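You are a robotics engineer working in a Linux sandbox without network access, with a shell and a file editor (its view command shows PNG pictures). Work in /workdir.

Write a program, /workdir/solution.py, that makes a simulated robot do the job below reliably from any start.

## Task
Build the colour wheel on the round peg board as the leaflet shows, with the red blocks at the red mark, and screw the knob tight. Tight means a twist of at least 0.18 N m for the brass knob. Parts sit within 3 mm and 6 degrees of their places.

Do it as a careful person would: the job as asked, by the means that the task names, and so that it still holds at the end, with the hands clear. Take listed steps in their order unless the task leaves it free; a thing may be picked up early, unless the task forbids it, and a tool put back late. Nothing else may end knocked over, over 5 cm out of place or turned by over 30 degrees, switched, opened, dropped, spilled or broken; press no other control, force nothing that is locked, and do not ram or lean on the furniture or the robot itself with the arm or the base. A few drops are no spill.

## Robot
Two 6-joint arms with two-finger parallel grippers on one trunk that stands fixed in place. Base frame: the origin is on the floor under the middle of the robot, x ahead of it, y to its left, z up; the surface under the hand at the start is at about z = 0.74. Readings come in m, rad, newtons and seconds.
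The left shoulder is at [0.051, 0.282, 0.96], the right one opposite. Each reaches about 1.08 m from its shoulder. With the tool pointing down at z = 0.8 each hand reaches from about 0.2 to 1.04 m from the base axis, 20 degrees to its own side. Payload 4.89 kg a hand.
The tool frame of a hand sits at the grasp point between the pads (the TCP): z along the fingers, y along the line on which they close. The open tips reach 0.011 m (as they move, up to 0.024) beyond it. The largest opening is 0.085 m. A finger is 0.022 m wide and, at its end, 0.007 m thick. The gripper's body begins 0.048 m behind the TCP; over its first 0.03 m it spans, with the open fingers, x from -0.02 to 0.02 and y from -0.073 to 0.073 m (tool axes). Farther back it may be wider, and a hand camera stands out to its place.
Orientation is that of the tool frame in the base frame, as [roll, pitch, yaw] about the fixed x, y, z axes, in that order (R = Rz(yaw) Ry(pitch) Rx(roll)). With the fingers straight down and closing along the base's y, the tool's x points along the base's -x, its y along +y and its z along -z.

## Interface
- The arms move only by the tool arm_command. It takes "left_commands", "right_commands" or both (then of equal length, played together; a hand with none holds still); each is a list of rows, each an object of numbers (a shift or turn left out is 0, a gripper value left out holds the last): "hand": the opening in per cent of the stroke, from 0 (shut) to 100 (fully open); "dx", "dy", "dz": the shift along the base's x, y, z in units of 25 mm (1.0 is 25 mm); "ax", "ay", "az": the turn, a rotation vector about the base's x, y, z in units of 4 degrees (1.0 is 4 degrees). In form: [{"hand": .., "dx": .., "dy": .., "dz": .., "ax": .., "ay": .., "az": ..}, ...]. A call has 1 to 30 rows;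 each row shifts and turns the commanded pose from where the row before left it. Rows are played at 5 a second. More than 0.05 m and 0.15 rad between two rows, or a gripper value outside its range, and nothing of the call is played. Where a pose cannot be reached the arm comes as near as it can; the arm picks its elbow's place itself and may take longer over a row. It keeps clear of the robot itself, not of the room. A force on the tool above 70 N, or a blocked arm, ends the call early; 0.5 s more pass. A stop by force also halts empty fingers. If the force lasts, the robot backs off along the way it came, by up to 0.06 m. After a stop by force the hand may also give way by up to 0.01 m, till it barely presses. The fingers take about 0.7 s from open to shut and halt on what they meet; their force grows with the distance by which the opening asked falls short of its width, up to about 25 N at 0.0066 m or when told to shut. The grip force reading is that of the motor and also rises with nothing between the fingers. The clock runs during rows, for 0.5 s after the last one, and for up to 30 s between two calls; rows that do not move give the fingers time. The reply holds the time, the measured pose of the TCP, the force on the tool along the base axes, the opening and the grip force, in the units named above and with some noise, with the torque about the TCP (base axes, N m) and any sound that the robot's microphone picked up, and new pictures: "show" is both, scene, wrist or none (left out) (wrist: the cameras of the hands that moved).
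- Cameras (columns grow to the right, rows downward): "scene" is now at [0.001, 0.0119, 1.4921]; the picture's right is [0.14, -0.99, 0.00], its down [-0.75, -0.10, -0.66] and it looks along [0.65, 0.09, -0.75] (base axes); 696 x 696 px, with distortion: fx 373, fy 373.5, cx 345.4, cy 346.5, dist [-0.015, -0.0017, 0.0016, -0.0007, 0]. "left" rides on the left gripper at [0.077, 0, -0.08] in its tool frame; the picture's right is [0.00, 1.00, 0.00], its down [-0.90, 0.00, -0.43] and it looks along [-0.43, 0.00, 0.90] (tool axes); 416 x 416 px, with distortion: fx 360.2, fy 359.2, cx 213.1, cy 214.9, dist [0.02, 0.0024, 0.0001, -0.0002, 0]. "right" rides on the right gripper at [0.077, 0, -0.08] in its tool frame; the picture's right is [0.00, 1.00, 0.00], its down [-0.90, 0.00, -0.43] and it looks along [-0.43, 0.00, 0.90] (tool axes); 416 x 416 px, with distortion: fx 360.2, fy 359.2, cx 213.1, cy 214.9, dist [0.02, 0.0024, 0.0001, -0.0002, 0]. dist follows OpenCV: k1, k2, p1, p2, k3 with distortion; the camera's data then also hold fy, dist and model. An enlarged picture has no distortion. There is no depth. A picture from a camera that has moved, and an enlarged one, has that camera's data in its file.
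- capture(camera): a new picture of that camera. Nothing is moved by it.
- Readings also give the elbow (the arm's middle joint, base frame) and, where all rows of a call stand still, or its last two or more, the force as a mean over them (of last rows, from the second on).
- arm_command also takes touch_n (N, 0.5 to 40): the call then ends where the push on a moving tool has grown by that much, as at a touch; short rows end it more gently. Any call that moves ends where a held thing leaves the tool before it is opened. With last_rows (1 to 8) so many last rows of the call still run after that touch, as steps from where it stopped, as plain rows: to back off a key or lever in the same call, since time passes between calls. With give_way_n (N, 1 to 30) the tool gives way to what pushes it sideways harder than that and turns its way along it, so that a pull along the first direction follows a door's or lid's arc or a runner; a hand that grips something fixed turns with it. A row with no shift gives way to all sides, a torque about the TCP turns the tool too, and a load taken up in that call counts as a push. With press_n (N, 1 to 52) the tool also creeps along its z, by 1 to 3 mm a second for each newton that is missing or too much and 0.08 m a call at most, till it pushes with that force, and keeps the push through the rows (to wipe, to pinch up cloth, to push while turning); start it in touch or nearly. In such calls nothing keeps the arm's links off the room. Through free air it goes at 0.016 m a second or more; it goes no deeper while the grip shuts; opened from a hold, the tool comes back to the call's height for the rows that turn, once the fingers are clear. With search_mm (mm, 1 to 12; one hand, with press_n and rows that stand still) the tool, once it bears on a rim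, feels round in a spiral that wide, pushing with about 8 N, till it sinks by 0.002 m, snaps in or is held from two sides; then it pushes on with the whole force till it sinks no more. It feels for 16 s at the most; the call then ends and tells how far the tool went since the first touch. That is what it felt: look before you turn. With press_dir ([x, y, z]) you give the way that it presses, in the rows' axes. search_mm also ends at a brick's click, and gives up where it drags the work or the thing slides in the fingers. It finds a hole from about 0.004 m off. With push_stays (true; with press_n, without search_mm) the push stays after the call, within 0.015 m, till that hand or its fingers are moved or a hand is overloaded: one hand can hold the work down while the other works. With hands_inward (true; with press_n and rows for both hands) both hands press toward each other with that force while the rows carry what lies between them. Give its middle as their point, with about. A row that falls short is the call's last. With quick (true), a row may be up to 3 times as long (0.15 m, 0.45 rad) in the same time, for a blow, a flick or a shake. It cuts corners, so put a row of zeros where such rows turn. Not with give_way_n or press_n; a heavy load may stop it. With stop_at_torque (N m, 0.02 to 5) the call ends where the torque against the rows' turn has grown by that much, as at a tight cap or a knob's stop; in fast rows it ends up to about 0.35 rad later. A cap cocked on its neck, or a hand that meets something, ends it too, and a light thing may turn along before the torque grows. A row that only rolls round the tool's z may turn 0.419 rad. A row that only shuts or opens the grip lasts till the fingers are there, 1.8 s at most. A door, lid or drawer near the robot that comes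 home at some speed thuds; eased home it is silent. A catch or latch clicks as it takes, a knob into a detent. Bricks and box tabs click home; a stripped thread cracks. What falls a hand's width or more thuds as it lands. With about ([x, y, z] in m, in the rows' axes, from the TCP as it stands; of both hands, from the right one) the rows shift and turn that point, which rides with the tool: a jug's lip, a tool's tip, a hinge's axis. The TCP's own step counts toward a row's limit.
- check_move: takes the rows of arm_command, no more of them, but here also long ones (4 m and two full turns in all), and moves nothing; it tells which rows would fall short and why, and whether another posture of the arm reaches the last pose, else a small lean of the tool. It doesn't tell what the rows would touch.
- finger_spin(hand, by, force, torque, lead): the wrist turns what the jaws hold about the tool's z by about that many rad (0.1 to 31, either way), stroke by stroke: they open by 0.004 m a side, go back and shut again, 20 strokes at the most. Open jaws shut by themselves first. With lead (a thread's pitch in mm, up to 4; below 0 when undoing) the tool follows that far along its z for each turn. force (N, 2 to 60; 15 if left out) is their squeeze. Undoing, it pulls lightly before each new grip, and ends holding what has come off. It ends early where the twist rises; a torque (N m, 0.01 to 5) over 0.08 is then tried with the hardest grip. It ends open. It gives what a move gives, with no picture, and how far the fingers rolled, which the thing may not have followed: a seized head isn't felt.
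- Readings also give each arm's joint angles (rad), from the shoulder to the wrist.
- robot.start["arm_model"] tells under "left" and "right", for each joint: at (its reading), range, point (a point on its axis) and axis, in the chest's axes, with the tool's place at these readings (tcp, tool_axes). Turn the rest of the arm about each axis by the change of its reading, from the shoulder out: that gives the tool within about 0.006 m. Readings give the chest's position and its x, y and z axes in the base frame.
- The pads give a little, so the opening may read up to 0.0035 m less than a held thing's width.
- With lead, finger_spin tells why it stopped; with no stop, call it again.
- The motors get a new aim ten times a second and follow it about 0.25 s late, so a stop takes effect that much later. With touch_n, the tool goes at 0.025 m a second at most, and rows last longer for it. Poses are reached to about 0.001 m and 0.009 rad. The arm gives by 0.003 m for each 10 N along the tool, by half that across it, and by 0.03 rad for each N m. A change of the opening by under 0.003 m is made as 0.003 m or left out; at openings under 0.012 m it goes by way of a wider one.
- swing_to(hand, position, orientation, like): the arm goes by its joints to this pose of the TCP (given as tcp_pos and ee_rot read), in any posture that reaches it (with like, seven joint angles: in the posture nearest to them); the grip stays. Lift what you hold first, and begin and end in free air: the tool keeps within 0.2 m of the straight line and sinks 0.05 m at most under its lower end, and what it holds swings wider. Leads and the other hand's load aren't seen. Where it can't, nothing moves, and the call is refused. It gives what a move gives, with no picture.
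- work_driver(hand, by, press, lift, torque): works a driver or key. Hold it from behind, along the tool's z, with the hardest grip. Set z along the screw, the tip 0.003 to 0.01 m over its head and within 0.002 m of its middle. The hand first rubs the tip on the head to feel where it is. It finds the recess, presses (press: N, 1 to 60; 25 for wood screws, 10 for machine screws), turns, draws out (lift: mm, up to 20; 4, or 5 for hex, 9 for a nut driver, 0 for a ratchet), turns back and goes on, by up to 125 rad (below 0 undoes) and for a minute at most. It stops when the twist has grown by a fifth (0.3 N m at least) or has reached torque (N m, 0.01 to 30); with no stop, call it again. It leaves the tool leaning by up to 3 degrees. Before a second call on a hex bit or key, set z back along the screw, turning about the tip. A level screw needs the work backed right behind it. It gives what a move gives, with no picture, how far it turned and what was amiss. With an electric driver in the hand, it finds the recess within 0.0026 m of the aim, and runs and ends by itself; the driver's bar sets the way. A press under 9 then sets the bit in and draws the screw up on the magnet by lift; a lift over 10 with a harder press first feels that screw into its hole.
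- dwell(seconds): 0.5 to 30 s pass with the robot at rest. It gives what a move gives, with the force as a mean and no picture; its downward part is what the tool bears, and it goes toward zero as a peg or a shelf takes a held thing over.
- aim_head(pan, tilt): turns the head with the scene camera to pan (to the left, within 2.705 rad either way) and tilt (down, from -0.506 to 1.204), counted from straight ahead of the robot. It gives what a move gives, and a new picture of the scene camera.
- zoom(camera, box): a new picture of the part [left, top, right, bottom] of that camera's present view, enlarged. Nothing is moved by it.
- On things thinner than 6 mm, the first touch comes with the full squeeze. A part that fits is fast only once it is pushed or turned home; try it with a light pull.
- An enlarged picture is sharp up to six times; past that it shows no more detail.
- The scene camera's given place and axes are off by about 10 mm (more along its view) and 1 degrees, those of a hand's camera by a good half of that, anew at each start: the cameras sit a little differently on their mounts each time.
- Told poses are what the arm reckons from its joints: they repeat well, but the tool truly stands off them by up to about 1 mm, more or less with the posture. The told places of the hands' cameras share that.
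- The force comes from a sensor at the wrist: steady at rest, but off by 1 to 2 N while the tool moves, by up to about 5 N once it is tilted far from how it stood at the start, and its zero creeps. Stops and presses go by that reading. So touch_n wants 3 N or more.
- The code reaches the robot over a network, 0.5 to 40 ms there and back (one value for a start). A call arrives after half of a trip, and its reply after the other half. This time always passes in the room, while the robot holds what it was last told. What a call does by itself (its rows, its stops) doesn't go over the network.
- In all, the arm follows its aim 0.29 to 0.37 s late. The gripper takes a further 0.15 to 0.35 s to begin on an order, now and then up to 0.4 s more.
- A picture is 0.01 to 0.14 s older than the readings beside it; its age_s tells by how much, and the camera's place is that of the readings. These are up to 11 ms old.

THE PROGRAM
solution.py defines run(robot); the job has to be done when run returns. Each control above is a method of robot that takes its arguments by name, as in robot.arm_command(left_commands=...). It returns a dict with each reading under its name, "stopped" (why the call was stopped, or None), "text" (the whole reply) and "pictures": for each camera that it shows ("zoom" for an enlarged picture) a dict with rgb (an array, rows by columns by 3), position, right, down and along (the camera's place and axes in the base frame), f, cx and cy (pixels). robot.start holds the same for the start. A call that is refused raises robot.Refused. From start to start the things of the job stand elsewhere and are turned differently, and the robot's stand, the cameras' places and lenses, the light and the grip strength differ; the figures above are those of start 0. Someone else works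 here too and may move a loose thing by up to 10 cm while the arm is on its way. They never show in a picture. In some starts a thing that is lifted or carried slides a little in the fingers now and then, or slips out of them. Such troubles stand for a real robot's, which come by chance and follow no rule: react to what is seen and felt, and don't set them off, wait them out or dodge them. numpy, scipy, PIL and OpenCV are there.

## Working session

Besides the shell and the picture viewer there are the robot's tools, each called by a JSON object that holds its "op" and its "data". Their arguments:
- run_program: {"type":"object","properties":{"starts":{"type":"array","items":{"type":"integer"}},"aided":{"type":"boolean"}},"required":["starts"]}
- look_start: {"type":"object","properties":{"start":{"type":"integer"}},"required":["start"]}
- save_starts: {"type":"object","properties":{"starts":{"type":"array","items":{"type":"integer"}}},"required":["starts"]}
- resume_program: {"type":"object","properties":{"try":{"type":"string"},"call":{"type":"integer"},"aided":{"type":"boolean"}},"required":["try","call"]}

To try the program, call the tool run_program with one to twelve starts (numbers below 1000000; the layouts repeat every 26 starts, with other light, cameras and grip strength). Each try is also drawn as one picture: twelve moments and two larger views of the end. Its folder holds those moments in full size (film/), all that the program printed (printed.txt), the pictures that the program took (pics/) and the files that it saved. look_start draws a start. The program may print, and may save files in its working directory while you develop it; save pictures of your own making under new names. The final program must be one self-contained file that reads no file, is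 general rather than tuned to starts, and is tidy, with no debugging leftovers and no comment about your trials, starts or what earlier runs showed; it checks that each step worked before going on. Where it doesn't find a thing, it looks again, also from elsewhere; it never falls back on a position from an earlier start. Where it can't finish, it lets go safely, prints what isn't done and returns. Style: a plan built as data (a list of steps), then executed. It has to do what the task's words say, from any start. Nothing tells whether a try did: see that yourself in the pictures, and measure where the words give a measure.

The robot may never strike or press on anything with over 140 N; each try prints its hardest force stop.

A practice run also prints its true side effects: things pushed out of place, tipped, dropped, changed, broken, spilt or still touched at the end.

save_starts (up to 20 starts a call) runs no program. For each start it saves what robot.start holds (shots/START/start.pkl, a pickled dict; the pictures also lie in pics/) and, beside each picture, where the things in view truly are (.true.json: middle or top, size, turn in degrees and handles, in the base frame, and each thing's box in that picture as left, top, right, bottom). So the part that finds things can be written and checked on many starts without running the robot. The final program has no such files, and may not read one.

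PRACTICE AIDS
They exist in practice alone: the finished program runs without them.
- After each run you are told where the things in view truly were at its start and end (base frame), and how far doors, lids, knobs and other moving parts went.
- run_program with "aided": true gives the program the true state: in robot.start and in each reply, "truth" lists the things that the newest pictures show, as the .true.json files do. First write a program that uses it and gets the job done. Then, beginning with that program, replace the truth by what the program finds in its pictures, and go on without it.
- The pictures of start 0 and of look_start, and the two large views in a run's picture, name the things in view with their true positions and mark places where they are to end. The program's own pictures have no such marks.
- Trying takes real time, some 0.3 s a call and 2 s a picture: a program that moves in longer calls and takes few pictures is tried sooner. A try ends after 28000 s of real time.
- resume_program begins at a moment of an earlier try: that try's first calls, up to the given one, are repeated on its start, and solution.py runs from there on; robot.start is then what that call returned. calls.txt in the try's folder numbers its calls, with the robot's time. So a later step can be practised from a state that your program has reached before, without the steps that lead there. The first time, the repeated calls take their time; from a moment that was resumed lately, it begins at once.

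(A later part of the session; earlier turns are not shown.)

```bash
cd /workdir/dev; cat p4_find.py p5_world.py
```

```text
# ---------------------------------------------------------------- finding things in a picture

# For each round of a search: the share of poses that is kept, the size of a brood and its spread.
SEARCH_ROUNDS = ((1, 1, 0.3), (0.04, 6, 0.25), (0.015, 12, 0.2), (0.007, 20, 0.16),
                 (0.004, 30, 0.13), (0.002, 40, 0.1), (0.002, 40, 0.08))


def level_grid(low, high, z, pitch):
    x, y = np.meshgrid(np.arange(low[0], high[0], pitch), np.arange(low[1], high[1], pitch), indexing="ij")
    return np.stack([x, y, np.full_like(x, z)], -1)


def of_hue(tints, hues, strengths, slack=0):
    """Which tints lie within these ranges of hue and of strength."""
    near = (np.angle(tints, deg=True) - hues[0] + slack) % 360 < hues[1] - hues[0] + 2 * slack
    return near & (abs(tints) > strengths[0]) & (abs(tints) < strengths[1])


def white_of(views, points):
    """A camera's colour cast, from points most of which lie on the grey table."""
    tints = np.concatenate([view.colours(points)[1][view.sees(points)] + view.white for view in views])
    tints = tints[abs(tints) <= np.percentile(abs(tints), 70)]
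    return np.median(tints.real) + 1j * np.median(tints.imag)


def find_rim(view, z):
    """How well the best place for the board's round wooden rim fits the picture, and that place."""
    pitch = 3 * MM
    grid = level_grid((0.4, -0.8), (1.3, 0.8), z, pitch)
    wood = of_hue(view.colours(grid)[1], WOOD_HUES, (0.25, 0.95)) - 0.3
    wood = wood * view.sees(grid.reshape(-1, 3)).reshape(wood.shape)
    out = norm(np.mgrid[-50:51, -50:51], axis=0) * pitch - BOARD_RADIUS
    inner, outer = (out < 0) & (out > -15 * MM), (out > 0) & (out < 24 * MM)
    score = cv2.filter2D(wood, -1, inner / inner.sum() - outer / outer.sum(), borderType=cv2.BORDER_CONSTANT)
    return score.max(), grid[np.unravel_index(score.argmax(), score.shape)]


def find_board(views, z, seated=()):
    """The board's rough pose, from its rim, the red mark and the blocks on it; or None."""
    probes = [((x * MM, y * MM, 0), WHEEL["red"]) for x in (102, 107, 112, 117) for y in (-10, 0, 10)]
    probes += [(part.seat[:3, 3] + part.kind.height * UP, part.hues) for part in seated if not part.kind.is_round] * 3
    spots, hues = (np.array(column) for column in zip(*probes))
    yaws = np.arange(180) * 2 * DEG
    middles, votes = [], np.zeros(len(yaws))
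    for view in views:
        score, middle = find_rim(view, z)
        if score > 0.45:
            points = np.array([apply(flat(*middle, yaw), spots) for yaw in yaws])
            matches = of_hue(view.colours(points)[1], hues.T, (0.2, 9), slack=4)
            votes += (matches & view.inside(view.project(points))).sum(1)
            middles.append(middle)
    if not middles:
        return None
    votes = ndimage.uniform_filter1d(votes, 7, mode="wrap")
    return flat(*np.median(middles, axis=0), np.angle(np.exp(1j * yaws[votes >= 0.85 * votes.max()]).sum()))


def rough_mount(views, z):
    """The shift of a camera from its told place with which its pictures show the board in one size and place."""
    def rims(depth):
        return [find_rim(view.remounted(pose(depth * UP)), z) for view in views]

    depth = max(np.arange(-40, 41, 8) * MM, key=lambda depth: sum(score for score, _ in rims(depth)))
    middles = np.array([middle[:2] for _, middle in rims(depth)])
    slopes = np.vstack([np.hstack([np.eye(2), -view.told[:2, :2]]) for view in views])
    return pose((*np.linalg.lstsq(slopes, middles.ravel(), rcond=None)[0][2:], depth))


def in_sight(view, part, frame, bodies=()):
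    """The share of a part that the picture can show."""
    return view.sees(apply(frame, part.kind.solid.corners), bodies).mean()


def looks_like(view, part, frame, bodies=()):
    """Whether a part at this pose shows that part's colour."""
    kind, middle = part.kind, part.middle(frame)
    inner = middle + 0.7 * (apply(frame, kind.solid.skin[::3]) - middle)
    inner = inner[view.sees(inner, bodies)]
    if len(inner) < 8:
        return False
    light, tints = view.colours(inner)
    if not kind.is_bored:
        return of_hue(tints, part.hues, kind.strengths).mean() > 0.45
    around = view.colours(middle + ring(kind.solid.radius + 20 * MM, 0))[0]
    shade = np.exp(np.percentile(light, 65) - np.median(around))
    return np.median(abs(tints)) < kind.strengths[1] and kind.shades[0] < shade < kind.shades[1]


def confirm(views, part, guess, bodies=(), reaches=(7, 4, 2, 1.5)):
    """The fit of a part that lies near the guess, or None if the pictures do not bear it out."""
    kind = part.kind
    spreads = (8 * MM, 8 * MM, 0, 0, 0, 0 if kind.is_round and tilt_of(guess) < DEG else 10 * DEG)
    fit = fit_pose(views, kind.solid.edges, guess, spreads, reaches, bodies, pose(part.middle(guess)))
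    return fit if fit.support > (0.45 if kind.is_round else 0.6) and fit.count >= 20 else None


class Clues:
    """What one picture shows of one part: its colour, the steps in colour and the dark holes."""

    def __init__(self, view, part):
        self.view, self.kind = view, part.kind
        tints, light = view.tint(view.logs), view.logs.mean(2)
        weak, strong = part.kind.strengths
        colour = cv2.GaussianBlur(view.contrast, (0, 0), 1.0)
        if part.kind.is_bored:
            # Grey parts differ little from the table, and a disc's upright face may be in shade.
            grey = (abs(tints) < strong) & view.uncovered
            shade = np.exp(light - np.percentile(light[grey], 65)) if grey.any() else light
            like = 1.0 * (grey & (shade > part.kind.shades[0]) & (shade < part.kind.shades[1]))
            may_be = np.maximum(like, 0.8 * grey * (part.kind is not HUB))
            steps = 1.0 * (norm(np.gradient(colour, axis=(0, 1)), axis=(0, 3)) > 2 + view.grain)
            likely = (like + 0.1 * may_be) * np.clip(cv2.GaussianBlur(steps, (0, 0), 10) / 0.1, 0.02, 1)
        else:
            like = may_be = likely = (0.5 * of_hue(tints, part.hues, (weak, 1.2 * strong))
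                                      + 0.5 * of_hue(tints, part.hues, (0.7 * weak, 1.6 * strong), slack=6))
        self.like, self.may_be, self.likely = (cv2.GaussianBlur(image, (0, 0), 1.2).ravel()
                                               for image in (like, may_be, likely))
        self.colour, self.light, self.uncovered = colour.reshape(-1, 3), light.ravel(), view.uncovered.ravel()

    def index(self, pixels):
        size = len(self.view.rgb)
        return np.clip(pixels + 0.5, 0, size - 1).astype(int) @ (1, size)

    def likeness(self, points, unseen):
        spots = self.index(self.view.project(points))
        return np.where(self.uncovered[spots], self.likely[spots], unseen)

    def holes(self, frames):
        """For each pose: above zero where its socket or bore shows dark, below zero where it should and does not."""
        local = inv(self.view.frame) @ frames
        scores = np.zeros(len(frames))
        for normal, mouth in self.kind.mouths:
            spots = self.index(self.view.pixels(apply_each(local, mouth)))
            depth = self.light[spots[:, 1:]].min(1) - self.light[spots[:, 0]]
            shows = (unit(inv(local)[:, :3, 3] - mouth[0]) @ normal > 0.25) & self.uncovered[spots[:, 0]]
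            scores += shows * (np.clip(depth / 0.3, 0, 1) - 0.45)
        return scores

    def scores(self, frames, spread):
        """How well each pose's outline parts the right colour from another, and its holes show dark."""
        view, solid = self.view, self.kind.solid
        local = inv(view.frame) @ frames
        eyes = inv(local)[:, :3, 3]
        points, _, *normals = solid.edges[::3].transpose(1, 0, 2)
        one, other = (eyes @ normal.T > (normal * points).sum(1) for normal in normals)
        which, rows = np.nonzero(one != other)
        rim = view.pixels(apply_each(local, points)[which, rows])
        step = spread * (rim - view.pixels(apply_each(local, solid.middle[None]))[which, 0])
        inner, outer = self.index(rim - step), self.index(rim + step)
        change = norm(self.colour[inner] - self.colour[outer], axis=1)
        each = self.may_be[inner] * (1 - 0.3 * self.like[outer]) * change / (change + 8)
        each = np.where(self.uncovered[inner] & self.uncovered[outer], each, 0.25)
        outlines = np.bincount(which, each, len(frames)) / np.bincount(which, minlength=len(frames)).clip(1)
        return outlines + 0.25 * self.holes(frames)


def right_way_up(views, part, frame):
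    """The pose or its upturned twin: a block's socket tells them apart, and a bored part is alike either way."""
    twins = np.array([frame, frame @ part.kind.flip])
    if not part.kind.is_round:
        return twins[np.argmax(sum(Clues(view, part).holes(twins) for view in views))]
    return twins[int(part.kind.is_bored and frame[2, 2] < 0)]


def search_pose(views, part, middles, level, upright=False):
    """Poses about these middles in which the pictures may show the part, and their scores; the best first.

    Many poses are drawn at random. In each round the better ones are kept, and
    each gives way to the best of a brood of poses near it.
    """
    solid, dice = part.kind.solid, np.random.default_rng(0)
    clues = [Clues(view, part) for view in views]
    unseen = 0.5 * (len(views) > 1)
    chances = np.prod([clue.likeness(middles, unseen) + 0.05 * unseen for clue in clues], 0)
    if chances.sum() < 3:
        return []
    count = 4000 if upright else 40000 // len(views)
    play = np.array([1, 1, 0, 0, 0, 1] if upright else [1] * 6)
    rests = np.array([laid(face) for face in part.kind.faces[:1 if upright else 6]])
    tips = dice.normal(size=(count, 3)) * dice.choice([0, 0.5], (count, 1)) * play[3:]
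    axes = turns(dice.uniform(-np.pi, np.pi, (count, 1)) * UP) @ turns(tips) @ dice.choice(rests, count)
    frames = solid.posed(dice.choice(middles, count, p=chances / chances.sum()), axes, level)
    for share, brood, spread in SEARCH_ROUNDS:
        frames = np.repeat(frames[:max(round(share * count), 10)], brood, 0)
        moves = dice.normal(size=(len(frames), 6)) * spread * play
        moves[::brood] = 0
        frames = solid.posed(frames[:, :3] @ (*solid.middle, 1) + 0.011 * moves[:, :3],
                             turns(0.7 * moves[:, 3:]) @ frames[:, :3, :3], level)
        scores = np.mean([clue.scores(frames, spread) for clue in clues], 0)
        best = scores.reshape(-1, brood).argmax(1) + np.arange(0, len(frames), brood)
        best = best[np.argsort(-scores[best])]
        frames, scores = frames[best], scores[best]
    return list(zip(frames, scores))


def find_held(view, solid, guess, pinch_point):
    """The pose of a body that may have slid and swung between the pads, or None.

    A swing hardly shows from the hand's camera, so it is believed only where it fits much better.
    """
    def fit_from(start, swing, reach=10):
        spreads = (3 * MM, 0.5 * MM, 3 * MM, 0.3 * DEG, swing, 0.3 * DEG)
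        return fit_pose([view], solid.edges, start, spreads, (reach, 0.6 * reach, 3, 2, 1.5), pivot=pinch_point)

    def merit(fit):
        return fit.rough_support + 0.3 * fit.support - 0.8 * norm(rotvec(inv(guess) @ fit.frame))

    steady = max((fit_from(guess, 0.5 * DEG, reach) for reach in (4, 10)), key=merit)
    if steady.support > 0.85:
        return steady.frame
    fits = [fit_from(pinch_point @ nudge((x * MM, 0, z * MM, 0, swing * DEG, 0)) @ inv(pinch_point) @ guess, 6 * DEG)
            for x in (0, -6, 6) for z in (0, 6) for swing in (0, -12, 12, -25, 25)]
    best = max(fits, key=merit)
    best = best if merit(best) > merit(steady) + 0.15 else steady
    return best.frame if best.rough_support > 0.55 else None


# ---------------------------------------------------------------- what is known of the table

BOARD_PLAY = (2 * MM, 2 * MM, 0.7 * MM, 0, 0, DEG)
SEAT_PLAY = (0.5 * MM, 0.5 * MM, 4 * MM, 4 * DEG, 4 * DEG, 2 * DEG)
LOOSE_PLAY = (4 * MM, 4 * MM, 4 * MM, 10 * DEG, 10 * DEG, 10 * DEG)
LOW_CLUTTER = 0.09
TALL_CLUTTER = 0.3
LEAFLET_LEAN = 30 * DEG


class World:
    """The board, the parts, the bare table and the things on it that are no part of the job."""

    def __init__(self):
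        self.level = TABLE_GUESS
        self.board = None
        self.parts = kit()
        self.clutter = np.zeros((0, 3))
        self.top = np.zeros((0, 3))
        self.bare = np.zeros((0, 3))
        self.uncharted = set()

    def named(self, name):
        return next(part for part in self.parts if part.name == name)

    def seated(self):
        return [part for part in self.parts if part.seated]

    def loose(self):
        return [part for part in self.parts if not part.seated and part.frame is not None]

    def lost(self):
        return [part for part in self.parts if not part.seated and part.frame is None]

    def free_pegs(self):
        return [part.seat for part in self.parts if not part.seated and not part.kind.is_round]

    def place_of(self, part):
        return self.board @ part.seat if part.seated else part.frame

    def on_board(self, part):
        return apart(self.place_of(part), self.board) < BOARD_RADIUS

    def neighbours(self, part):
        """The parts that may keep a hand from this one, the nearest first."""
        middle = part.middle(part.frame)
        others = self.loose() + (self.seated() if self.on_board(part) else [])
        distances = {other: norm(other.middle(self.place_of(other)) - middle) for other in others if other is not part}
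        return sorted((other for other in distances if distances[other] < 0.12), key=distances.get)

    def bodies(self, but=None):
        """The post and the parts, as pairs of solid and pose."""
        placed = [part for part in self.seated() + self.loose() if part is not but]
        return [(POST, self.board)] + [(part.kind.solid, self.place_of(part)) for part in placed]

    def cloud(self, but=None, bold=False):
        """Points on everything that a hand must keep clear of.

        Bold, the clutter is taken to lean back as the leaflet does, and to end a little short of the part.
        """
        bodies = self.bodies(but) + [(BOARD, self.board)] + [(PEG, self.board @ seat) for seat in self.free_pegs()]
        clutter = self.clutter
        if bold:
            clutter = clutter + np.outer(clutter[:, 2] - self.level, (np.tan(LEAFLET_LEAN), 0, 0))
            clutter = clutter[norm(clutter - but.middle(but.frame), axis=1) > 0.05]
        return np.vstack([clutter] + [apply(frame, solid.skin) for solid, frame in bodies])

    def board_edges(self, but=None):
        pegs = [moved_edges(seat, PEG_TOP) for seat in self.free_pegs() if but is None or seat is not but.seat]
        tops = [moved_edges(part.seat, part.kind.top_edges[::2]) for part in self.seated() if part is not but]
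        return np.concatenate([RIM_AND_MARK, *pegs, *tops])

    def beside_board(self):
        return apply(self.board, np.vstack([ring(r, -BOARD_HEIGHT, 90) for r in (0.15, 0.165, 0.18)]))

    def sight_board(self, views):
        """Places the board roughly from a camera's first pictures, and tells that camera's rough mount; or None."""
        white, z = white_of(views, self.beside_board()), self.board[2, 3]
        for view in views:
            view.white = white
        mount = rough_mount(views, z)
        board = find_board([view.remounted(mount) for view in views], z)
        if board is None:
            return None
        self.board = board
        return mount

    def calibrate(self, views, mount, level_known):
        """Corrects the board's pose and the camera's mount together, and tells the mount; or None."""
        board = self.board
        spreads = [6 * MM] * 3 + [0.7 * DEG] * 3 + [0.01, 0.01, MM if level_known else 4 * MM, 3 * DEG]
        for edges, reaches in ((RIM_AND_MARK, (24, 16, 10, 6, 3, 2)), (self.board_edges(), (3, 2, 1.5, 1.5))):
            fit = fit_edges([(view, edges, [(POST, board)]) for view in views],
                            lambda v: [(view.told @ mount @ nudge(v), board @ flat(*v[6:])) for view in views],
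                            spreads, reaches)
            board, mount = board @ flat(*fit.values[6:]), mount @ nudge(fit.values)
        if fit.support < 0.55:
            return None
        self.board = board
        return mount

    def track_board(self, view, but=None, reaches=(6, 3, 2, 1.5)):
        """Corrects the board's pose from a picture, and tells whether the picture bears it out."""
        guess = pose((*self.board[:2, 3], self.level + BOARD_HEIGHT), self.board[:3, :3])
        fit = fit_pose([view], self.board_edges(but), guess, BOARD_PLAY, reaches, self.bodies())
        found = fit.support > 0.5 and fit.count >= 60
        if found:
            self.board = fit.frame
        return found

    def in_seat(self, views, part):
        """Whether the pictures show the part in its seat."""
        seat, solid = self.board @ part.seat, part.kind.solid
        fit = fit_pose(views, solid.edges, seat, SEAT_PLAY, (9, 5, 3, 2, 1.5), self.bodies(part))
        lifts = (apply(fit.frame, solid.corners) - apply(seat, solid.corners))[:, 2]
        is_down = -6 * MM < lifts.min() and lifts.max() < (4 * MM if part.kind.is_round else 2.5 * MM)
        return fit.support > 0.55 and fit.count >= 20 and is_down

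    def room(self, part, middles):
        """Those of the points at which a part's middle could be: over the table, and not inside another thing."""
        tall = self.clutter[self.clutter[:, 2] > self.level + 0.9 * TALL_CLUTTER]
        middles = middles[near_to(middles, self.top, 0.03) & ~near_to(middles, tall, 0.011)]
        for solid, frame in self.bodies(part)[1:] + [(BOARD, self.board)]:
            near = np.flatnonzero(norm(middles - apply(frame, solid.middle), axis=1) < solid.radius + 4 * MM)
            middles = np.delete(middles, near[solid.distance(apply(inv(frame), middles[near])) < 4 * MM], 0)
        return middles

    def in_view(self, view, heights):
        """Points at these heights over the table that the picture shows well."""
        points = np.vstack([level_grid(view.eye - 0.3, view.eye + 0.3, self.level + height, 3 * MM).reshape(-1, 3)
                            for height in heights])
        return points[view.faces(points) & view.inside(view.project(points))]

    def discover(self, view, part):
        """Looks in a picture for a part that stands upright on the table."""
        middles = self.room(part, self.in_view(view, [part.kind.height / 2]))
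        for guess, score in search_pose([view], part, middles, self.level, upright=True)[:1]:
            fit = confirm([view], part, guess)
            if (fit and fit.support > (0.62 if part.kind.is_bored else 0.78) and score > 0.4
                    and in_sight(view, part, fit.frame) > 0.8 and looks_like(view, part, fit.frame)):
                part.frame = fit.frame

    def glimpse(self, view, part, ruled_out):
        """Where a picture may show the part, however it lies; or None."""
        middles = self.room(part, self.in_view(view, np.arange(6, 80, 9) * MM))
        for spot in ruled_out:
            middles = middles[norm((middles - spot)[:, :2], axis=1) > 0.03]
        found = search_pose([view], part, middles, self.level)
        return part.middle(found[0][0]) if found and found[0][1] > 0.5 else None

    def identify(self, views, part, spot):
        """Finds from pictures taken all around a spot how the part lies there, if it does."""
        kind, bodies = part.kind, self.bodies(part)
        if norm(part.middle(self.board @ part.seat) - spot) < 0.03 and self.in_seat(views, part):
            part.seated = True
            return
        middles = self.room(part, spot + np.mgrid[-48:49:3, -48:49:3, -40:41:4].reshape(3, -1).T * MM)
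        middles = middles[middles[:, 2] > self.level]
        guesses = search_pose(views, part, middles, self.level)[:3]
        if not guesses:
            return
        # The place is found more surely than the turn, so a second search keeps to that place.
        near = norm(middles - part.middle(guesses[0][0]), axis=1) < 9 * MM
        fits = []
        for guess, score in guesses + search_pose(views, part, middles[near], self.level)[:4]:
            pivot = pose(part.middle(guess))
            fits.append((fit_pose(views, kind.solid.edges, guess, LOOSE_PLAY, (6, 4, 2.5, 1.5), bodies, pivot), score))
        fit, score = max(fits, key=lambda pair: pair[0].support + 3 * pair[1])
        resting = confirm(views, part, self.at_rest(part, fit.frame), bodies)
        if resting and (resting.support > fit.support - 0.08 or part.strays(fit.frame, resting.frame) < 2 * MM):
            fit = resting
        is_clear = fit.support > (0.46 if kind is HUB else 0.62) and score > 0.4
        if is_clear and any(looks_like(view, part, fit.frame, bodies) for view in views):
            part.frame = right_way_up(views, part, fit.frame)

    def at_rest(self, part, frame):
        """The pose in which the part would lie on the table with its lowest face."""
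        normals = part.kind.faces @ frame[:3, :3].T
        axes = laid(normals[normals[:, 2].argmin()]) @ frame[:3, :3]
        return part.kind.solid.posed(part.middle(frame) * (1, 1, 0), axes[None], self.level)[0]

    def observe(self, view, but=None):
        """Corrects the loose parts that a picture shows, and marks as lost those that are gone."""
        for part in self.loose():
            bodies = self.bodies(part)
            if part is not but and view.faces(part.frame[:3, 3]) and in_sight(view, part, part.frame, bodies) > 0.7:
                fit = confirm([view], part, part.frame, bodies)
                if fit:
                    part.frame = fit.frame
                elif not looks_like(view, part, part.frame, bodies):
                    part.lose(part.frame)

    def chart(self, view):
        """Finds the bare table in a picture from the head, and how high the rest may stand."""
        free = self.bare_pixels(view)
        grid = level_grid((0.3, -0.9), (1.35, 0.9), self.level, 0.015).reshape(-1, 3)
        table = cv2.erode(cv2.fillConvexPoly(0 * free, cv2.convexHull(cv2.findNonZero(free)), 1), np.ones((9, 9)))
        grid = grid[(sample(table, view.project(grid))[:, 0] > 0) & view.sees(grid)]
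        heights = np.arange(0, TALL_CLUTTER, 0.015)
        columns = grid[:, None] + heights[:, None] * UP
        low, tall = (np.cumsum(sample(mask, view.project(columns))[..., 0], axis=1) == 0
                     for mask in (free, cv2.morphologyEx(free, cv2.MORPH_CLOSE, np.ones((71, 71)))))
        self.top, self.bare, self.uncharted = grid, grid[~low[:, 0]], set(self.lost())
        self.clutter = columns[tall[:, -1:] | (low & (heights <= LOW_CLUTTER))]

    def bare_pixels(self, view):
        """The pixels that show the kit or the grey table, as far as they join up with the table beside the board."""
        light = cv2.GaussianBlur(view.logs.mean(2), (0, 0), 1.0)
        light -= np.median(view.colours(self.beside_board())[0])
        plain = (abs(view.tint(view.logs)) < 0.14) & (norm(np.gradient(light), axis=0) < 0.022)
        free = plain & (light > -0.42) & (light < 0.27)
        known = np.zeros(free.shape, np.uint8)
        for solid, frame in self.bodies() + [(BOARD, self.board)]:
            cv2.fillConvexPoly(known, view.outline(solid, frame), 1)
        regions = ndimage.label(ndimage.binary_opening(free, np.ones((3, 3))) | cv2.dilate(known, np.ones((11, 11))))[0]
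        lane = view.project(self.board[:3, 3] + np.outer(np.arange(-0.45, 0.45, 0.01), (0, 1, 0)))
        lane = tuple(lane[view.inside(lane)].round().astype(int).T[::-1])
        seeds = regions[lane][(known[lane] > 0) | (light[lane] > -0.2)]
        return cv2.morphologyEx(np.isin(regions, seeds[seeds > 0]).astype(np.uint8), cv2.MORPH_CLOSE, np.ones((9, 9)))
```

```bash
cd /workdir/dev; cat p6_hand.py
```

```text
# ---------------------------------------------------------------- arms and hands

STROKE = 85 * MM
ARM_LENGTH = 0.817
WRIST_LINK = 0.1
WRIST_OFFSET = 0.134
WRIST_RADIUS = 0.065
HAND_LENGTH = 0.242
ROLL_LIMIT = 2.9
TILT_LIMIT = 66 * DEG
FINGER = Solid(np.vstack([cuboid((-11, 0, -6), (11, 7, 0)), cuboid((-11, 0, -38), (11, 13, -6)),
                          cuboid((-14, 0, -70), (14, 31, -46))]))
KNUCKLE = Solid(cuboid((-20, 30, -80), (20, 56, -42)))


class Mishap(Exception):
    """A step did not go as planned, and is to be begun again."""


def fingertip(gap):
    """How far the fingers reach beyond the TCP at this opening."""
    return np.sqrt(0.0575 ** 2 - (gap / 2 - 0.0057) ** 2) - 0.033


def fingers(tool, gap):
    """The bodies that stand in front of a hand's camera."""
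    return [(solid, tool @ flat(0, 0, fingertip(gap), side) @ pose((0, offset, 0)))
            for solid, offset in ((FINGER, gap / 2), (KNUCKLE, 0)) for side in (0, np.pi)]


def hand_boxes(gap):
    """The half of the hand on the tool's +y side, as pairs of low and high corners."""
    y, z = gap / 2 / MM, fingertip(gap) / MM
    return MM * np.array([((-11, y, z - 6), (11, y + 7, z)),
                          ((-11, y, z - 38), (11, y + 13, z - 5)),
                          ((-14, y, z - 46), (14, y + 20, z - 38)),
                          ((-14, y, z - 75), (14, y + 31, z - 46)),
                          ((-20, 0, -100), (20, 0.3 * y + 60, -48)),
                          ((-57, 0, -250), (42, 42, -80)),
                          ((40, 0, -117), (100, 16, -82))])


def lowest(tools, gap):
    """The height of the hand's lowest point."""
    boxes, ups = hand_boxes(gap), tools[..., 2, :3]
    downhill = np.where((False, True, False), -abs(ups), ups)
    return (downhill @ boxes.mean(1).T - abs(ups) @ np.ptp(boxes, axis=1).T / 2).min(-1) + tools[..., 2, 3]


class Arm:
    """The build of one arm, with its elbow up and the middle link of its wrist pointing outward."""

    def __init__(self, side, start):
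        self.side = side
        self.outward = 1 if side == "left" else -1
        chest = pose(start["chest position"], np.transpose(start["chest axes"]))
        self.shoulder = apply(chest, np.array(start["arm_model"][side]["point"][0]))

    def wrist(self, place, along):
        """The places of the wrist's three joints, and the direction of its middle link."""
        offset = -self.outward * WRIST_OFFSET
        last = place - HAND_LENGTH * along
        x, y, _ = np.moveaxis(last - self.shoulder, -1, 0)
        across = heading(np.arctan2(y, x) - np.arcsin(offset / np.hypot(x, y)) + np.pi / 2)
        link = unit(np.cross(along, across))
        middle = last - WRIST_LINK * link
        return np.stack([middle - offset * across, middle, last]), link

    def roll(self, tools):
        link = self.wrist(tools[..., :3, 3], tools[..., :3, 2])[1]
        return np.arctan2((link * tools[..., :3, 1]).sum(-1), -(link * tools[..., :3, 0]).sum(-1))

    def slack(self, tools):
        """How much farther than to these poses the arm could stretch."""
        return ARM_LENGTH - norm(self.wrist(tools[..., :3, 3], tools[..., :3, 2])[0][0] - self.shoulder, axis=-1)

    def spare(self, tools):
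        """As slack, but below zero where the wrist would pass a stop or come near to folding flat."""
        along = tools[..., :3, 2]
        joints = self.wrist(tools[..., :3, 3], along)[0]
        sideways = abs((unit(joints[1] - joints[0]) * along).sum(-1))
        free = (abs(self.roll(tools)) < ROLL_LIMIT) & (sideways < 0.8) & (-along[..., 2] > np.cos(TILT_LIMIT))
        return np.where(free, self.slack(tools), -1.0)

    def within_reach(self, tools):
        """The poses, drawn toward the shoulder as far as need be."""
        tools = tools.copy()
        for _ in range(4):
            short = np.maximum(3 * MM - self.slack(tools), 0)
            tools[..., :2, 3] += short[..., None] * unit(self.shoulder[:2] - tools[..., :2, 3])
        return tools

    def line(self, a, b, pitch):
        """Poses on the straight way from a to b, without a; the last joint never passes its stop."""
        rolls = self.roll(a), self.roll(b)
        swing = np.hypot(rolls[1] - rolls[0], norm(b[:3, 2] - a[:3, 2]))
        count = int(np.ceil(max(norm(b[:3, 3] - a[:3, 3]), 0.3 * swing, MM) / pitch))
        shares = np.arange(1, count + 1)[:, None] / count
        place, along = (a[:3, k] + shares * (b[:3, k] - a[:3, k]) for k in (3, 2))
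        along = unit(along)
        link = self.wrist(place, along)[1]
        roll = rolls[0] + shares * (rolls[1] - rolls[0])
        x = -link * np.cos(roll) - np.cross(along, link) * np.sin(roll)
        tools = np.tile(np.eye(4), (count, 1, 1))
        tools[:, :3] = np.stack([x, np.cross(along, x), along, place], -1)
        return self.within_reach(tools)

    def clearance(self, tools, gap, cloud, level, load=None):
        """How near hand, wrist and load (a solid and its pose in the tool) come to the cloud or the table."""
        boxes = hand_boxes(gap)
        middles, halves = boxes.mean(1), (boxes[:, 1] - boxes[:, 0]) / 2
        least = 0.04
        for tool in tools:
            joints = self.wrist(tool[:3, 3], tool[:3, 2])[0]
            high = cloud[cloud[:, 2] > joints[:, 2].min() - WRIST_RADIUS - least]
            if len(high):
                least = min(least, cdist(joints, high).min() - WRIST_RADIUS)
            least = min(least, lowest(tool, gap) - level, joints[:, 2].min() - WRIST_RADIUS - level)
            if load:
                least = min(least, apply(tool @ load[1], load[0].corners)[:, 2].min() - level)
            near = (cloud - tool[:3, 3]) @ tool[:3, :3]
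            near = near[(abs(near[:, 0] - 0.02) < 0.11) & (abs(near[:, 1]) < 0.1) & (near[:, 2] < 0.1)]
            if not len(near):
                continue
            if load:
                least = min(least, load[0].distance(apply(inv(load[1]), near)).min())
            near[:, 1] = abs(near[:, 1])
            out = abs(near[:, None] - middles) - halves
            least = min(least, (norm(np.maximum(out, 0), axis=-1) + np.minimum(out.max(-1), 0)).min())
        return least


class Hand(Arm):
    """One arm of the robot with its gripper and its camera."""

    def __init__(self, side, robot, readings):
        super().__init__(side, robot.start)
        self.robot = robot
        self.readings = readings
        self.aim = self.tool
        self.mount = np.eye(4)
        self.white = 0j
        self.lens = inv(self.tool) @ View(robot.start["pictures"][side], self.mount).told
        self.home = pose((0.42, self.outward * 0.58, 1.1), pointing_down(np.pi / 2))
        self.part = None
        self.hold = None

    @property
    def tool(self):
        angles = self.readings[f"{self.side}_ee_rot"]
        return pose(self.readings[f"{self.side}_tcp_pos"], Rotation.from_euler("xyz", angles).as_matrix())

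    @property
    def gap(self):
        return self.readings[f"{self.side}_finger_gap"]

    @property
    def twist(self):
        return self.readings[f"{self.side}_torque"][2]

    @property
    def is_out(self):
        return apart(self.aim, self.home) > 0.02

    @property
    def load(self):
        return self.part and (self.part.kind.solid, self.hold)

    def call(self, control, **arguments):
        try:
            reply = getattr(self.robot, control)(**arguments)
        except self.robot.Refused as refusal:
            raise Mishap(f"{control} was refused: {refusal}") from refusal
        self.readings.update(reply)
        return reply

    def follow(self, tools, gap=None, **options):
        """Plays a row for each pose, and tells why the arm stopped early, if it did."""
        rows = []
        for a, b in zip([self.aim, *tools], tools):
            steps = (*(b[:3, 3] - a[:3, 3]) / (25 * MM), *rotvec(b @ inv(a)) / (4 * DEG))
            rows.append({key: round(float(step), 5) for key, step in zip(("dx", "dy", "dz", "ax", "ay", "az"), steps)})
        if gap is not None:
            rows[0]["hand"] = float(min(100 * gap / STROKE, 100))
        stopped = None
        for first in range(0, len(rows), 30):
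            options[f"{self.side}_commands"] = rows[first:first + 30]
            stopped = self.call("arm_command", **options)["stopped"]
            if stopped:
                break
        self.aim = self.tool if stopped else tools[-1]
        return stopped

    def glide(self, *corners, gap=None):
        """Goes through free air, more gently with a load, and comes to rest at each corner."""
        legs = [self.line(a, b, 0.035 if self.part else 0.07) for a, b in zip([self.aim, *corners], corners)]
        stopped = self.follow([tool for leg in legs for tool in (*leg, leg[-1])], gap, quick=True)
        if stopped:
            raise Mishap(stopped)
        # Rows count from the commanded pose, which is never told, so aim is drawn toward the readings.
        miss = inv(self.aim) @ self.tool
        share = 0.4 if norm(miss[:3, 3]) < 1.5 * MM else 1.0
        self.aim = self.aim @ nudge(share * np.r_[miss[:3, 3], rotvec(miss)])
        if norm(miss[:3, 3]) > 10 * MM:
            raise Mishap(f"the {self.side} arm falls short")

    def feel(self, *corners, force=7.0, pitch=4 * MM):
        """Goes slowly along the corners, and tells why it stopped early, if it did."""
        legs = [self.line(a, b, pitch) for a, b in zip([self.aim, *corners], corners)]
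        return self.follow(np.concatenate(legs), touch_n=force)

    def search(self):
        """Feels round in a spiral, pressing down, till what is held sinks in."""
        self.follow([self.aim] * 2, press_n=9, search_mm=3, press_dir=[0, 0, -1])
        self.aim = self.tool

    def set_gap(self, gap):
        self.follow([self.aim], gap)

    def look(self):
        picture = self.call("capture", camera=self.side)["pictures"][self.side]
        return View(picture, self.mount, fingers(self.tool, self.gap), self.white)


def pointing_down(yaw, lean=0.0):
    """The tool's axes for closing along the heading yaw; a lean above zero lifts the camera."""
    return turn((yaw - np.pi / 2) * UP) @ np.diag([-1.0, 1.0, -1.0]) @ turn((0, lean, 0))
```

```bash
cd /workdir/dev; cat p7_plan.py
```

```text
# ---------------------------------------------------------------- choosing grips and ways

LEANS = np.array([0, 15, -15, 25, -25, 35, -35, 45, -45]) * DEG
OPEN_TO_TAKE = 11 * MM
OPEN_TO_LEAVE = 6 * MM
APPROACH = 30 * MM
LOOK_BACK = 85 * MM
LIFT = 20 * MM
SPARE = 6 * MM


@dataclass(eq=False)
class Grip:
    tool: np.ndarray    # in the part's frame
    width: float
    cost: float = 0.0


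@dataclass
class Move:
    hand: Hand
    grip: Grip
    target: np.ndarray
    cost: float


def pinch(middle, yaw, lean, gap, floor, top):
    """The tool pose whose pads bear about the middle, between the heights floor and top."""
    axes = pointing_down(yaw, lean)
    pad = (np.mgrid[-11:12, 0:1, -36:1].reshape(3, -1).T * MM + fingertip(gap) * UP) @ axes.T
    lift = floor - pad[:, 2].min()
    bearing = pad[pad[:, 2] + lift < top]
    return pose((*(middle - (bearing.min(0) + bearing.max(0)) / 2)[:2], lift), axes)


def grips_of(kind, leans=LEANS, askew=False):
    """Grips on two opposite faces; askew adds those on a block's end and the corner across from it."""
    if kind.is_round:
        yaws = np.arange(0, 360, 15)
    else:
        yaws = np.array([0, 180, 67.5, 247.5, 112.5, 292.5][:6 if askew else 2])
    grips = []
    for yaw in yaws * DEG:
        axis, corners = heading(yaw), kind.solid.corners
        spans = corners @ axis
        middle = (spans.min() + spans.max()) / 2 * axis
        on_corner = not kind.is_round and abs(axis[1]) > 0.1
        if on_corner:
            corner = corners[np.argmax(spans * np.sign(axis[0]) + 0.01 * corners[:, 0])]
            middle += corner - (corner @ axis) * axis
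        for lean in leans:
            tool = pinch(middle, yaw, lean, np.ptp(spans), kind.floor, kind.height)
            grips.append(Grip(tool, np.ptp(spans), (lean / 0.5) ** 2 - min(lean, 0) + 3 * on_corner))
    return grips


@cache
def grips_all_round(kind):
    """Grips from every side, for a part that lies anyhow; those that bear on an edge cost more."""
    solid, upright = kind.solid, grips_of(kind, askew=True)
    grips = upright + [Grip(kind.flip @ grip.tool, grip.width, grip.cost) for grip in upright]
    pads = np.mgrid[-1:2:2, -10:11:2, -33:0:2].reshape(3, -1).T[:, (1, 0, 2)]
    yaws = np.arange(0, 360, 30) if kind.is_round else np.array([0, 67.5, 90, 112.5, 180, 247.5, 270, 292.5])
    for axis, swing in product((UP, -UP, *heading(yaws * DEG)), np.arange(0, 360, 15) * DEG):
        axes = laid(axis).T @ turn((-np.pi / 2, 0, 0)) @ turn((0, swing, 0))
        spans = (solid.corners - solid.middle) @ axes
        breadth, width, _ = np.ptp(spans, axis=0)
        on_edge = not kind.is_round and abs(axis[1]) > 0.1
        if width > STROKE - OPEN_TO_LEAVE:
            continue
        for aside, depth in product((0, -0.22, 0.22), (-6 * MM, 0, 6 * MM, 12 * MM)):
            tips = pose(solid.middle, axes) @ pose((aside * breadth, spans[:, 1].min() + width / 2, depth))
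            bearing = solid.distance(apply(tips, pads * (MM, width / 2, MM))) < (1.2 if on_edge else 0.3) * MM
            count = bearing.reshape(2, -1).all(0).sum()
            if count >= 10:
                cost = 30 / count + 2 * abs(aside) + 6 * on_edge
                grips.append(Grip(backed(tips, fingertip(width)), width, cost))
    return grips


@cache
def releases(kind):
    """The axes with which a part may be let go, and their costs.

    It may be tipped as long as it still falls on the face that is meant; a
    face costs more the more often the part has to be turned again from it.
    """
    tips = [angle * DEG * heading(way) for angle in (15, 30, 45) for way in np.arange(16) * np.pi / 8]
    found = []
    for face, tip in product(kind.faces[:1] if kind.is_bored else kind.faces, [np.zeros(3), *tips]):
        further = turn(tip + 10 * DEG * unit(tip)) @ laid(face)
        if kind.solid.falls_on(-further[2]) @ face > 0.96:
            regrips = 1 + face[2] + 0.5 * (not kind.is_round and abs(face[0]) > 0.9)
            found.append((turn(tip) @ laid(face), 12 * regrips + 5 * norm(tip)))
    return [np.array(column) for column in zip(*found)]


def lets_go(tools, gap, level):
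    """At which poses the hand can open over the table, with neither finger under the part."""
    steep_enough = tools[:, 2, 2] < -np.cos(TILT_LIMIT)
    return steep_enough & (abs(tools[:, 2, 1]) < 0.42) & (lowest(tools, gap) > level + MM)


def spun(frame, kind):
    """The pose; for a round part, all its turns about its axis."""
    return frame @ np.array([flat(0, 0, 0, yaw * DEG) for yaw in range(0, 360, 15 if kind.is_round else 360)])


def rise_of(part):
    """From how high over its seat a part is lowered."""
    return (POST_HEIGHT - part.seat[2, 3] if part.kind.is_round else part.kind.height) + 6 * MM


def lift_of(world, part):
    """How high a part is first lifted from where it lies."""
    return rise_of(part) if world.on_board(part) else LIFT


def reach_cost(hand, tools, rise):
    """Grows as the arm nears its full stretch or the hand lies flat; infinite where it cannot work at the pose."""
    spare = np.minimum(hand.spare(raised(tools, rise)), hand.spare(backed(tools, APPROACH)))
    steep = 10 * np.maximum(tools[..., 2, 2] + 0.7, 0)
    return np.where(spare > SPARE, np.maximum(1 - spare / 0.04, 0) * 2 + steep, np.inf)


@cache
def seat_grips(kind):
    """Beside the post the hand has to lean, and over the knob it has to stand upright."""
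    return grips_of(kind, {PALE: LEANS[5:], KNOB: LEANS[:1]}.get(kind, LEANS))


class Planner:
    """Plans one part's moves while everything else stays where it is."""

    def __init__(self, world, hands, part, bold=False):
        self.world, self.hands, self.part = world, hands, part
        self.start = part and world.place_of(part)
        self.lift = LIFT if self.start is None else lift_of(world, part)
        self.cloud = world.cloud(part, bold)
        self.known = {}

    def crowding(self, hand, tool, gap):
        """Grows as the open hand nears other things on its way in or out; infinite where it would touch."""
        key = (hand.side, tool.round(4).tobytes(), gap)
            tools = [backed(tool, distance) for distance in (0, 0.01, APPROACH, LOOK_BACK)]
            room = hand.clearance(tools, min(gap, STROKE), self.cloud, self.world.level)
            self.known[key] = np.inf if room < 0.8 * MM else 3 * max(1 - room / (6 * MM), 0) ** 2

    def best(self, start, targets, grips, rise, costs=0.0, hands=None, accept=None):
        """The cheapest move from the start, or from the hand if there is none, to one of the targets."""
        hands = hands or self.hands
        holds = np.array([grip.tool for grip in grips])
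        puts = targets[:, None] @ holds
        # After a failure, chance has a say, so that the same grip is not tried again and again.
        failures = self.part.failures if self.part else 0
        whims = np.random.default_rng(failures).uniform(0, failures, len(grips))
        table = []
        for hand in hands:
            picks = hand.tool if start is None else start @ holds
            cost = np.reshape(costs, (-1, 1)) + whims + [grip.cost for grip in grips] + reach_cost(hand, puts, rise)
            cost += 0.3 * abs(hand.roll(puts) - hand.roll(picks)) + 0.1 * abs(hand.roll(picks) - hand.roll(hand.tool))
            cost += 0 if start is None else reach_cost(hand, picks, self.lift)
            table.append(cost + (hand.side == "right"))
        table = np.array(table)
        choice, least, budget = None, np.inf, len(self.known) + 1500
        for h, t, g in zip(*np.unravel_index(np.argsort(table, axis=None), table.shape)):
            hand, grip, cost = hands[h], grips[g], table[h, t, g]
            if cost >= least or len(self.known) > budget:
                break
            if start is not None:
                cost += self.crowding(hand, start @ grip.tool, grip.width + OPEN_TO_TAKE)
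            if cost < least:
                cost += self.crowding(hand, puts[t, g], grip.width + OPEN_TO_LEAVE)
            if cost < least and (accept is None or accept(targets[t])):
                choice, least = Move(hand, grip, targets[t], cost), cost
        return choice

    def to_seat(self, start):
        part = self.part
        return self.best(start, spun(self.world.board @ part.seat, part.kind), seat_grips(part.kind), rise_of(part))

    def spots(self, near, keep_out, elbow_room):
        """Points on the bare table with room for the part, and what it costs to take it there."""
        bare = self.world.bare[::2]
        room = cKDTree(np.vstack([self.cloud, keep_out])[:, :2]).query(bare[:, :2])[0] - self.part.kind.solid.radius
        inland = cKDTree(self.world.bare).query_ball_point(bare, 0.055, return_length=True) > 38
        stretch = np.min([norm(bare - hand.shoulder, axis=1) for hand in self.hands], 0)
        costs = 5 * norm(bare - near[:3, 3], axis=1) + 40 * np.maximum(elbow_room - room, 0)
        usable = (room > 12 * MM) & inland & (stretch < 0.95)
        return bare[usable], costs[usable], stretch[usable]

    def to_handy_spot(self, keep_out):
        """A move to a spot from which the part can go straight to its seat."""
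        part = self.part
        points, costs, _ = self.spots(self.start, keep_out, 0.03)
        yaws = np.arange(0, 360, 360 if part.kind.is_round else 30) * DEG
        spots = np.array([flat(*point, yaw) for point in points for yaw in yaws]).reshape(-1, 4, 4)
        grips = seat_grips(part.kind)
        holds = np.array([grip.tool for grip in grips])
        seats = spun(self.world.board @ part.seat, part.kind)[:, None] @ holds
        costs = np.repeat(costs, len(yaws)) + np.min(
            [reach_cost(hand, spots[:, None] @ holds, LIFT) + [grip.cost for grip in grips]
             + reach_cost(hand, seats, rise_of(part)).min(0) for hand in self.hands], axis=(0, 2))
        order = np.argsort(costs)[:60 if part.kind.is_round else 900]
        targets, costs = spots[order], costs[order]
        if part.kind.is_round:
            targets = np.reshape([spun(spot, part.kind)[::2] for spot in targets], (-1, 4, 4))
            costs = np.repeat(costs, 12)
        return self.best(self.start, targets, grips_of(part.kind, askew=True), LIFT, costs,
                         accept=cache_by_pose(self.to_seat))

    def to_open_spot(self, keep_out, holder=None):
        """A move to an open spot that leaves the part upright, or as few turns from it as can be."""
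        part, level = self.part, self.world.level
        start, hands = (None, [holder]) if holder else (self.start, self.hands)
        grips = [Grip(inv(holder.hold), holder.gap)] if holder else self.open_grips()
        points, costs, stretch = self.spots(holder.tool if holder else start, keep_out, 0.07)
        costs += 15 * np.maximum(stretch - 0.72, 0)
        chosen = scattered(points, costs, 0.05)[:10]
        if not grips or not chosen:
            return None
        axes, prices = releases(part.kind)
        rests = part.kind.solid.posed(np.zeros(3), axes, level)
        clear = np.array([lets_go(rests @ grip.tool, grip.width + OPEN_TO_LEAVE, level) for grip in grips])
        places = np.array([flat(x, y, 0, yaw) for x, y, _ in points[chosen] for yaw in np.arange(12) * 30 * DEG])
        costs = np.repeat(costs[chosen] - costs.min(), 12)
        moves = []
        for k in np.argsort(prices):
            if any(move.cost < prices[k] + 2 for move in moves):
                break
            if clear[:, k].any():
                usable = [grip for grip, is_clear in zip(grips, clear[:, k]) if is_clear]
                moves += filter(None, [self.best(start, places @ rests[k], usable, LIFT, costs + prices[k], hands)])
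        return min(moves, key=lambda move: move.cost, default=None)

    def open_grips(self):
        """The grips with which a hand can get at the part as it lies."""
        grips = grips_all_round(self.part.kind)
        tools = self.start @ np.array([grip.tool for grip in grips])
        reached = np.array([np.isfinite(reach_cost(hand, tools, self.lift)) for hand in self.hands]).T
        return [grip for grip, tool, by in zip(grips, tools, reached)
                if any(can and self.crowding(hand, tool, grip.width + OPEN_TO_TAKE) < np.inf
                       for hand, can in zip(self.hands, by))]

    def from_hand(self, hand, targets, rise):
        """The best of the targets for the part as the hand now holds it."""
        return self.best(None, targets, [Grip(inv(hand.hold), hand.gap)], rise, hands=[hand])


def scattered(points, costs, distance):
    """The indices of the cheapest points, leaving out those near a cheaper one."""
    chosen = []
    for index in np.argsort(costs):
        if not chosen or norm(points[chosen] - points[index], axis=1).min() > distance:
            chosen.append(index)
    return chosen


def cache_by_pose(function):
    known = {}

    def cached(frame):
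        key = frame.tobytes()
        if key not in known:
            known[key] = function(frame)
        return known[key]
    return cached


def route(world, hand, goal, gap):
    """The corners of the lowest way to the goal that stays clear of everything."""
    start, cloud = hand.aim, world.cloud()

    def room(tools):
        return hand.clearance(tools, max(gap, hand.gap), cloud, world.level, hand.load)

    wanted = min(0.014, room([start]) - MM, room([goal]) - MM)
    best, most = None, -np.inf
    for height in world.level + np.array([0, 0.075, 0.1, 0.125, 0.15, 0.18, 0.22, 0.28, 0.36]):
        tops = [hand.within_reach(raised(end, height - end[2, 3])) for end in (start, goal) if height > end[2, 3] + MM]
        corners = [*tops, goal]
        found = room(np.concatenate([hand.line(a, b, 0.012) for a, b in zip([start, *corners], corners)]))
        if found >= wanted:
            return corners
        if found > most:
            best, most = corners, found
    return best


def viewpoint(world, hand, point, distance, roll=None, slant=0.0, bearing=None):
    """A free tool pose whose camera looks at the point with about this roll, slant and bearing; or None."""
    roll = hand.roll(hand.tool) if roll is None else roll
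    tilts = [angle * heading(way) for angle in (15, 25, 35, 48) for way in np.arange(0, 360, 20) * DEG]
    cameras = np.array([pose(point, turn(tilt * DEG) @ pointing_down(yaw)) @ pose(-distance * UP)
                        for tilt in [np.zeros(3), *tilts] for yaw in np.arange(0, 360, 20) * DEG])
    tools, sights = cameras @ inv(hand.lens), cameras[:, :3, 2]
    if bearing is None:
        costs = 3 * abs(np.arccos(-sights[:, 2].clip(-1, 1)) - slant)
    else:
        costs = 8 * norm(sights - np.sin(slant) * heading(bearing) + np.cos(slant) * UP, axis=1)
    costs += (abs(hand.roll(tools) - roll) + 2 * np.arccos(-tools[:, 2, 2].clip(-1, 1)) ** 2
              + np.where(hand.spare(tools) > 0.015, 0, np.inf))
    cloud = world.cloud()
    for index in np.argsort(costs)[:min(150, np.isfinite(costs).sum())]:
        if hand.clearance([tools[index]], STROKE, cloud, world.level, hand.load) > 0.02:
            return tools[index]
    return None


def board_shift(world, hands, origin):
    """The cheapest shift of the board that brings all empty seats within reach, and the parts in its way."""
    works = [raised(world.board @ part.seat @ np.array([grip.tool for grip in seat_grips(part.kind)]), rise_of(part))
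             for part in world.parts if not part.seated or part.kind is KNOB]

    def spare(shifts):
        moves = np.array([pose(shift) for shift in shifts])[:, None]
        return np.min([np.max([hand.spare(moves @ tools) for hand in hands], axis=(0, 2)) for tools in works], axis=0)

    if spare([np.zeros(3)]) > 1.3 * SPARE:
        return np.zeros(3), []
    shifts = level_grid((-0.14, -0.14), (0.141, 0.141), 0, 0.007).reshape(-1, 3)
    ends = world.board[:2, 3] + shifts[:, :2]
    costs = norm(shifts, axis=1) + 3 * np.maximum(norm(ends - origin[:2, 3], axis=1) - 0.04, 0)
    costs[spare(shifts) < 3 * SPARE] = np.inf

    def in_the_way(points):
        tree = cKDTree(points[:, :2])
        return np.minimum(tree.query(ends)[0], tree.query((ends + world.board[:2, 3]) / 2)[0]) < BOARD_RADIUS + 6 * MM

    blocked = {part: in_the_way(apply(part.frame, part.kind.solid.skin)) for part in world.loose()}
    costs += 0.03 * sum(blocked.values()) + (in_the_way(world.clutter) if len(world.clutter) else 0)
    best = np.argmin(costs)
    return shifts[best] if costs[best] < 1 else None, [part for part in blocked if blocked[part][best]]


def to_post(world, hands, shift):
    """A move that grips the post, over all that is on it, and shifts the board by it."""
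    stack = [part.seat[2, 3] + part.kind.height for part in world.seated()]
    floor = max([45 * MM, *stack]) + 3 * MM
    grips = []
    for yaw, lean in product(np.arange(0, 360, 15) * DEG, LEANS[:5]):
        athwart = abs(np.cross(heading(yaw), unit(shift))[2])
        grips.append(Grip(pinch(np.zeros(3), yaw, lean, 8 * MM, floor, POST_HEIGHT), 8 * MM, abs(lean) + athwart))
    return Planner(world, hands, None).best(world.board, shifted(world.board, shift)[None], grips, LIFT)
```

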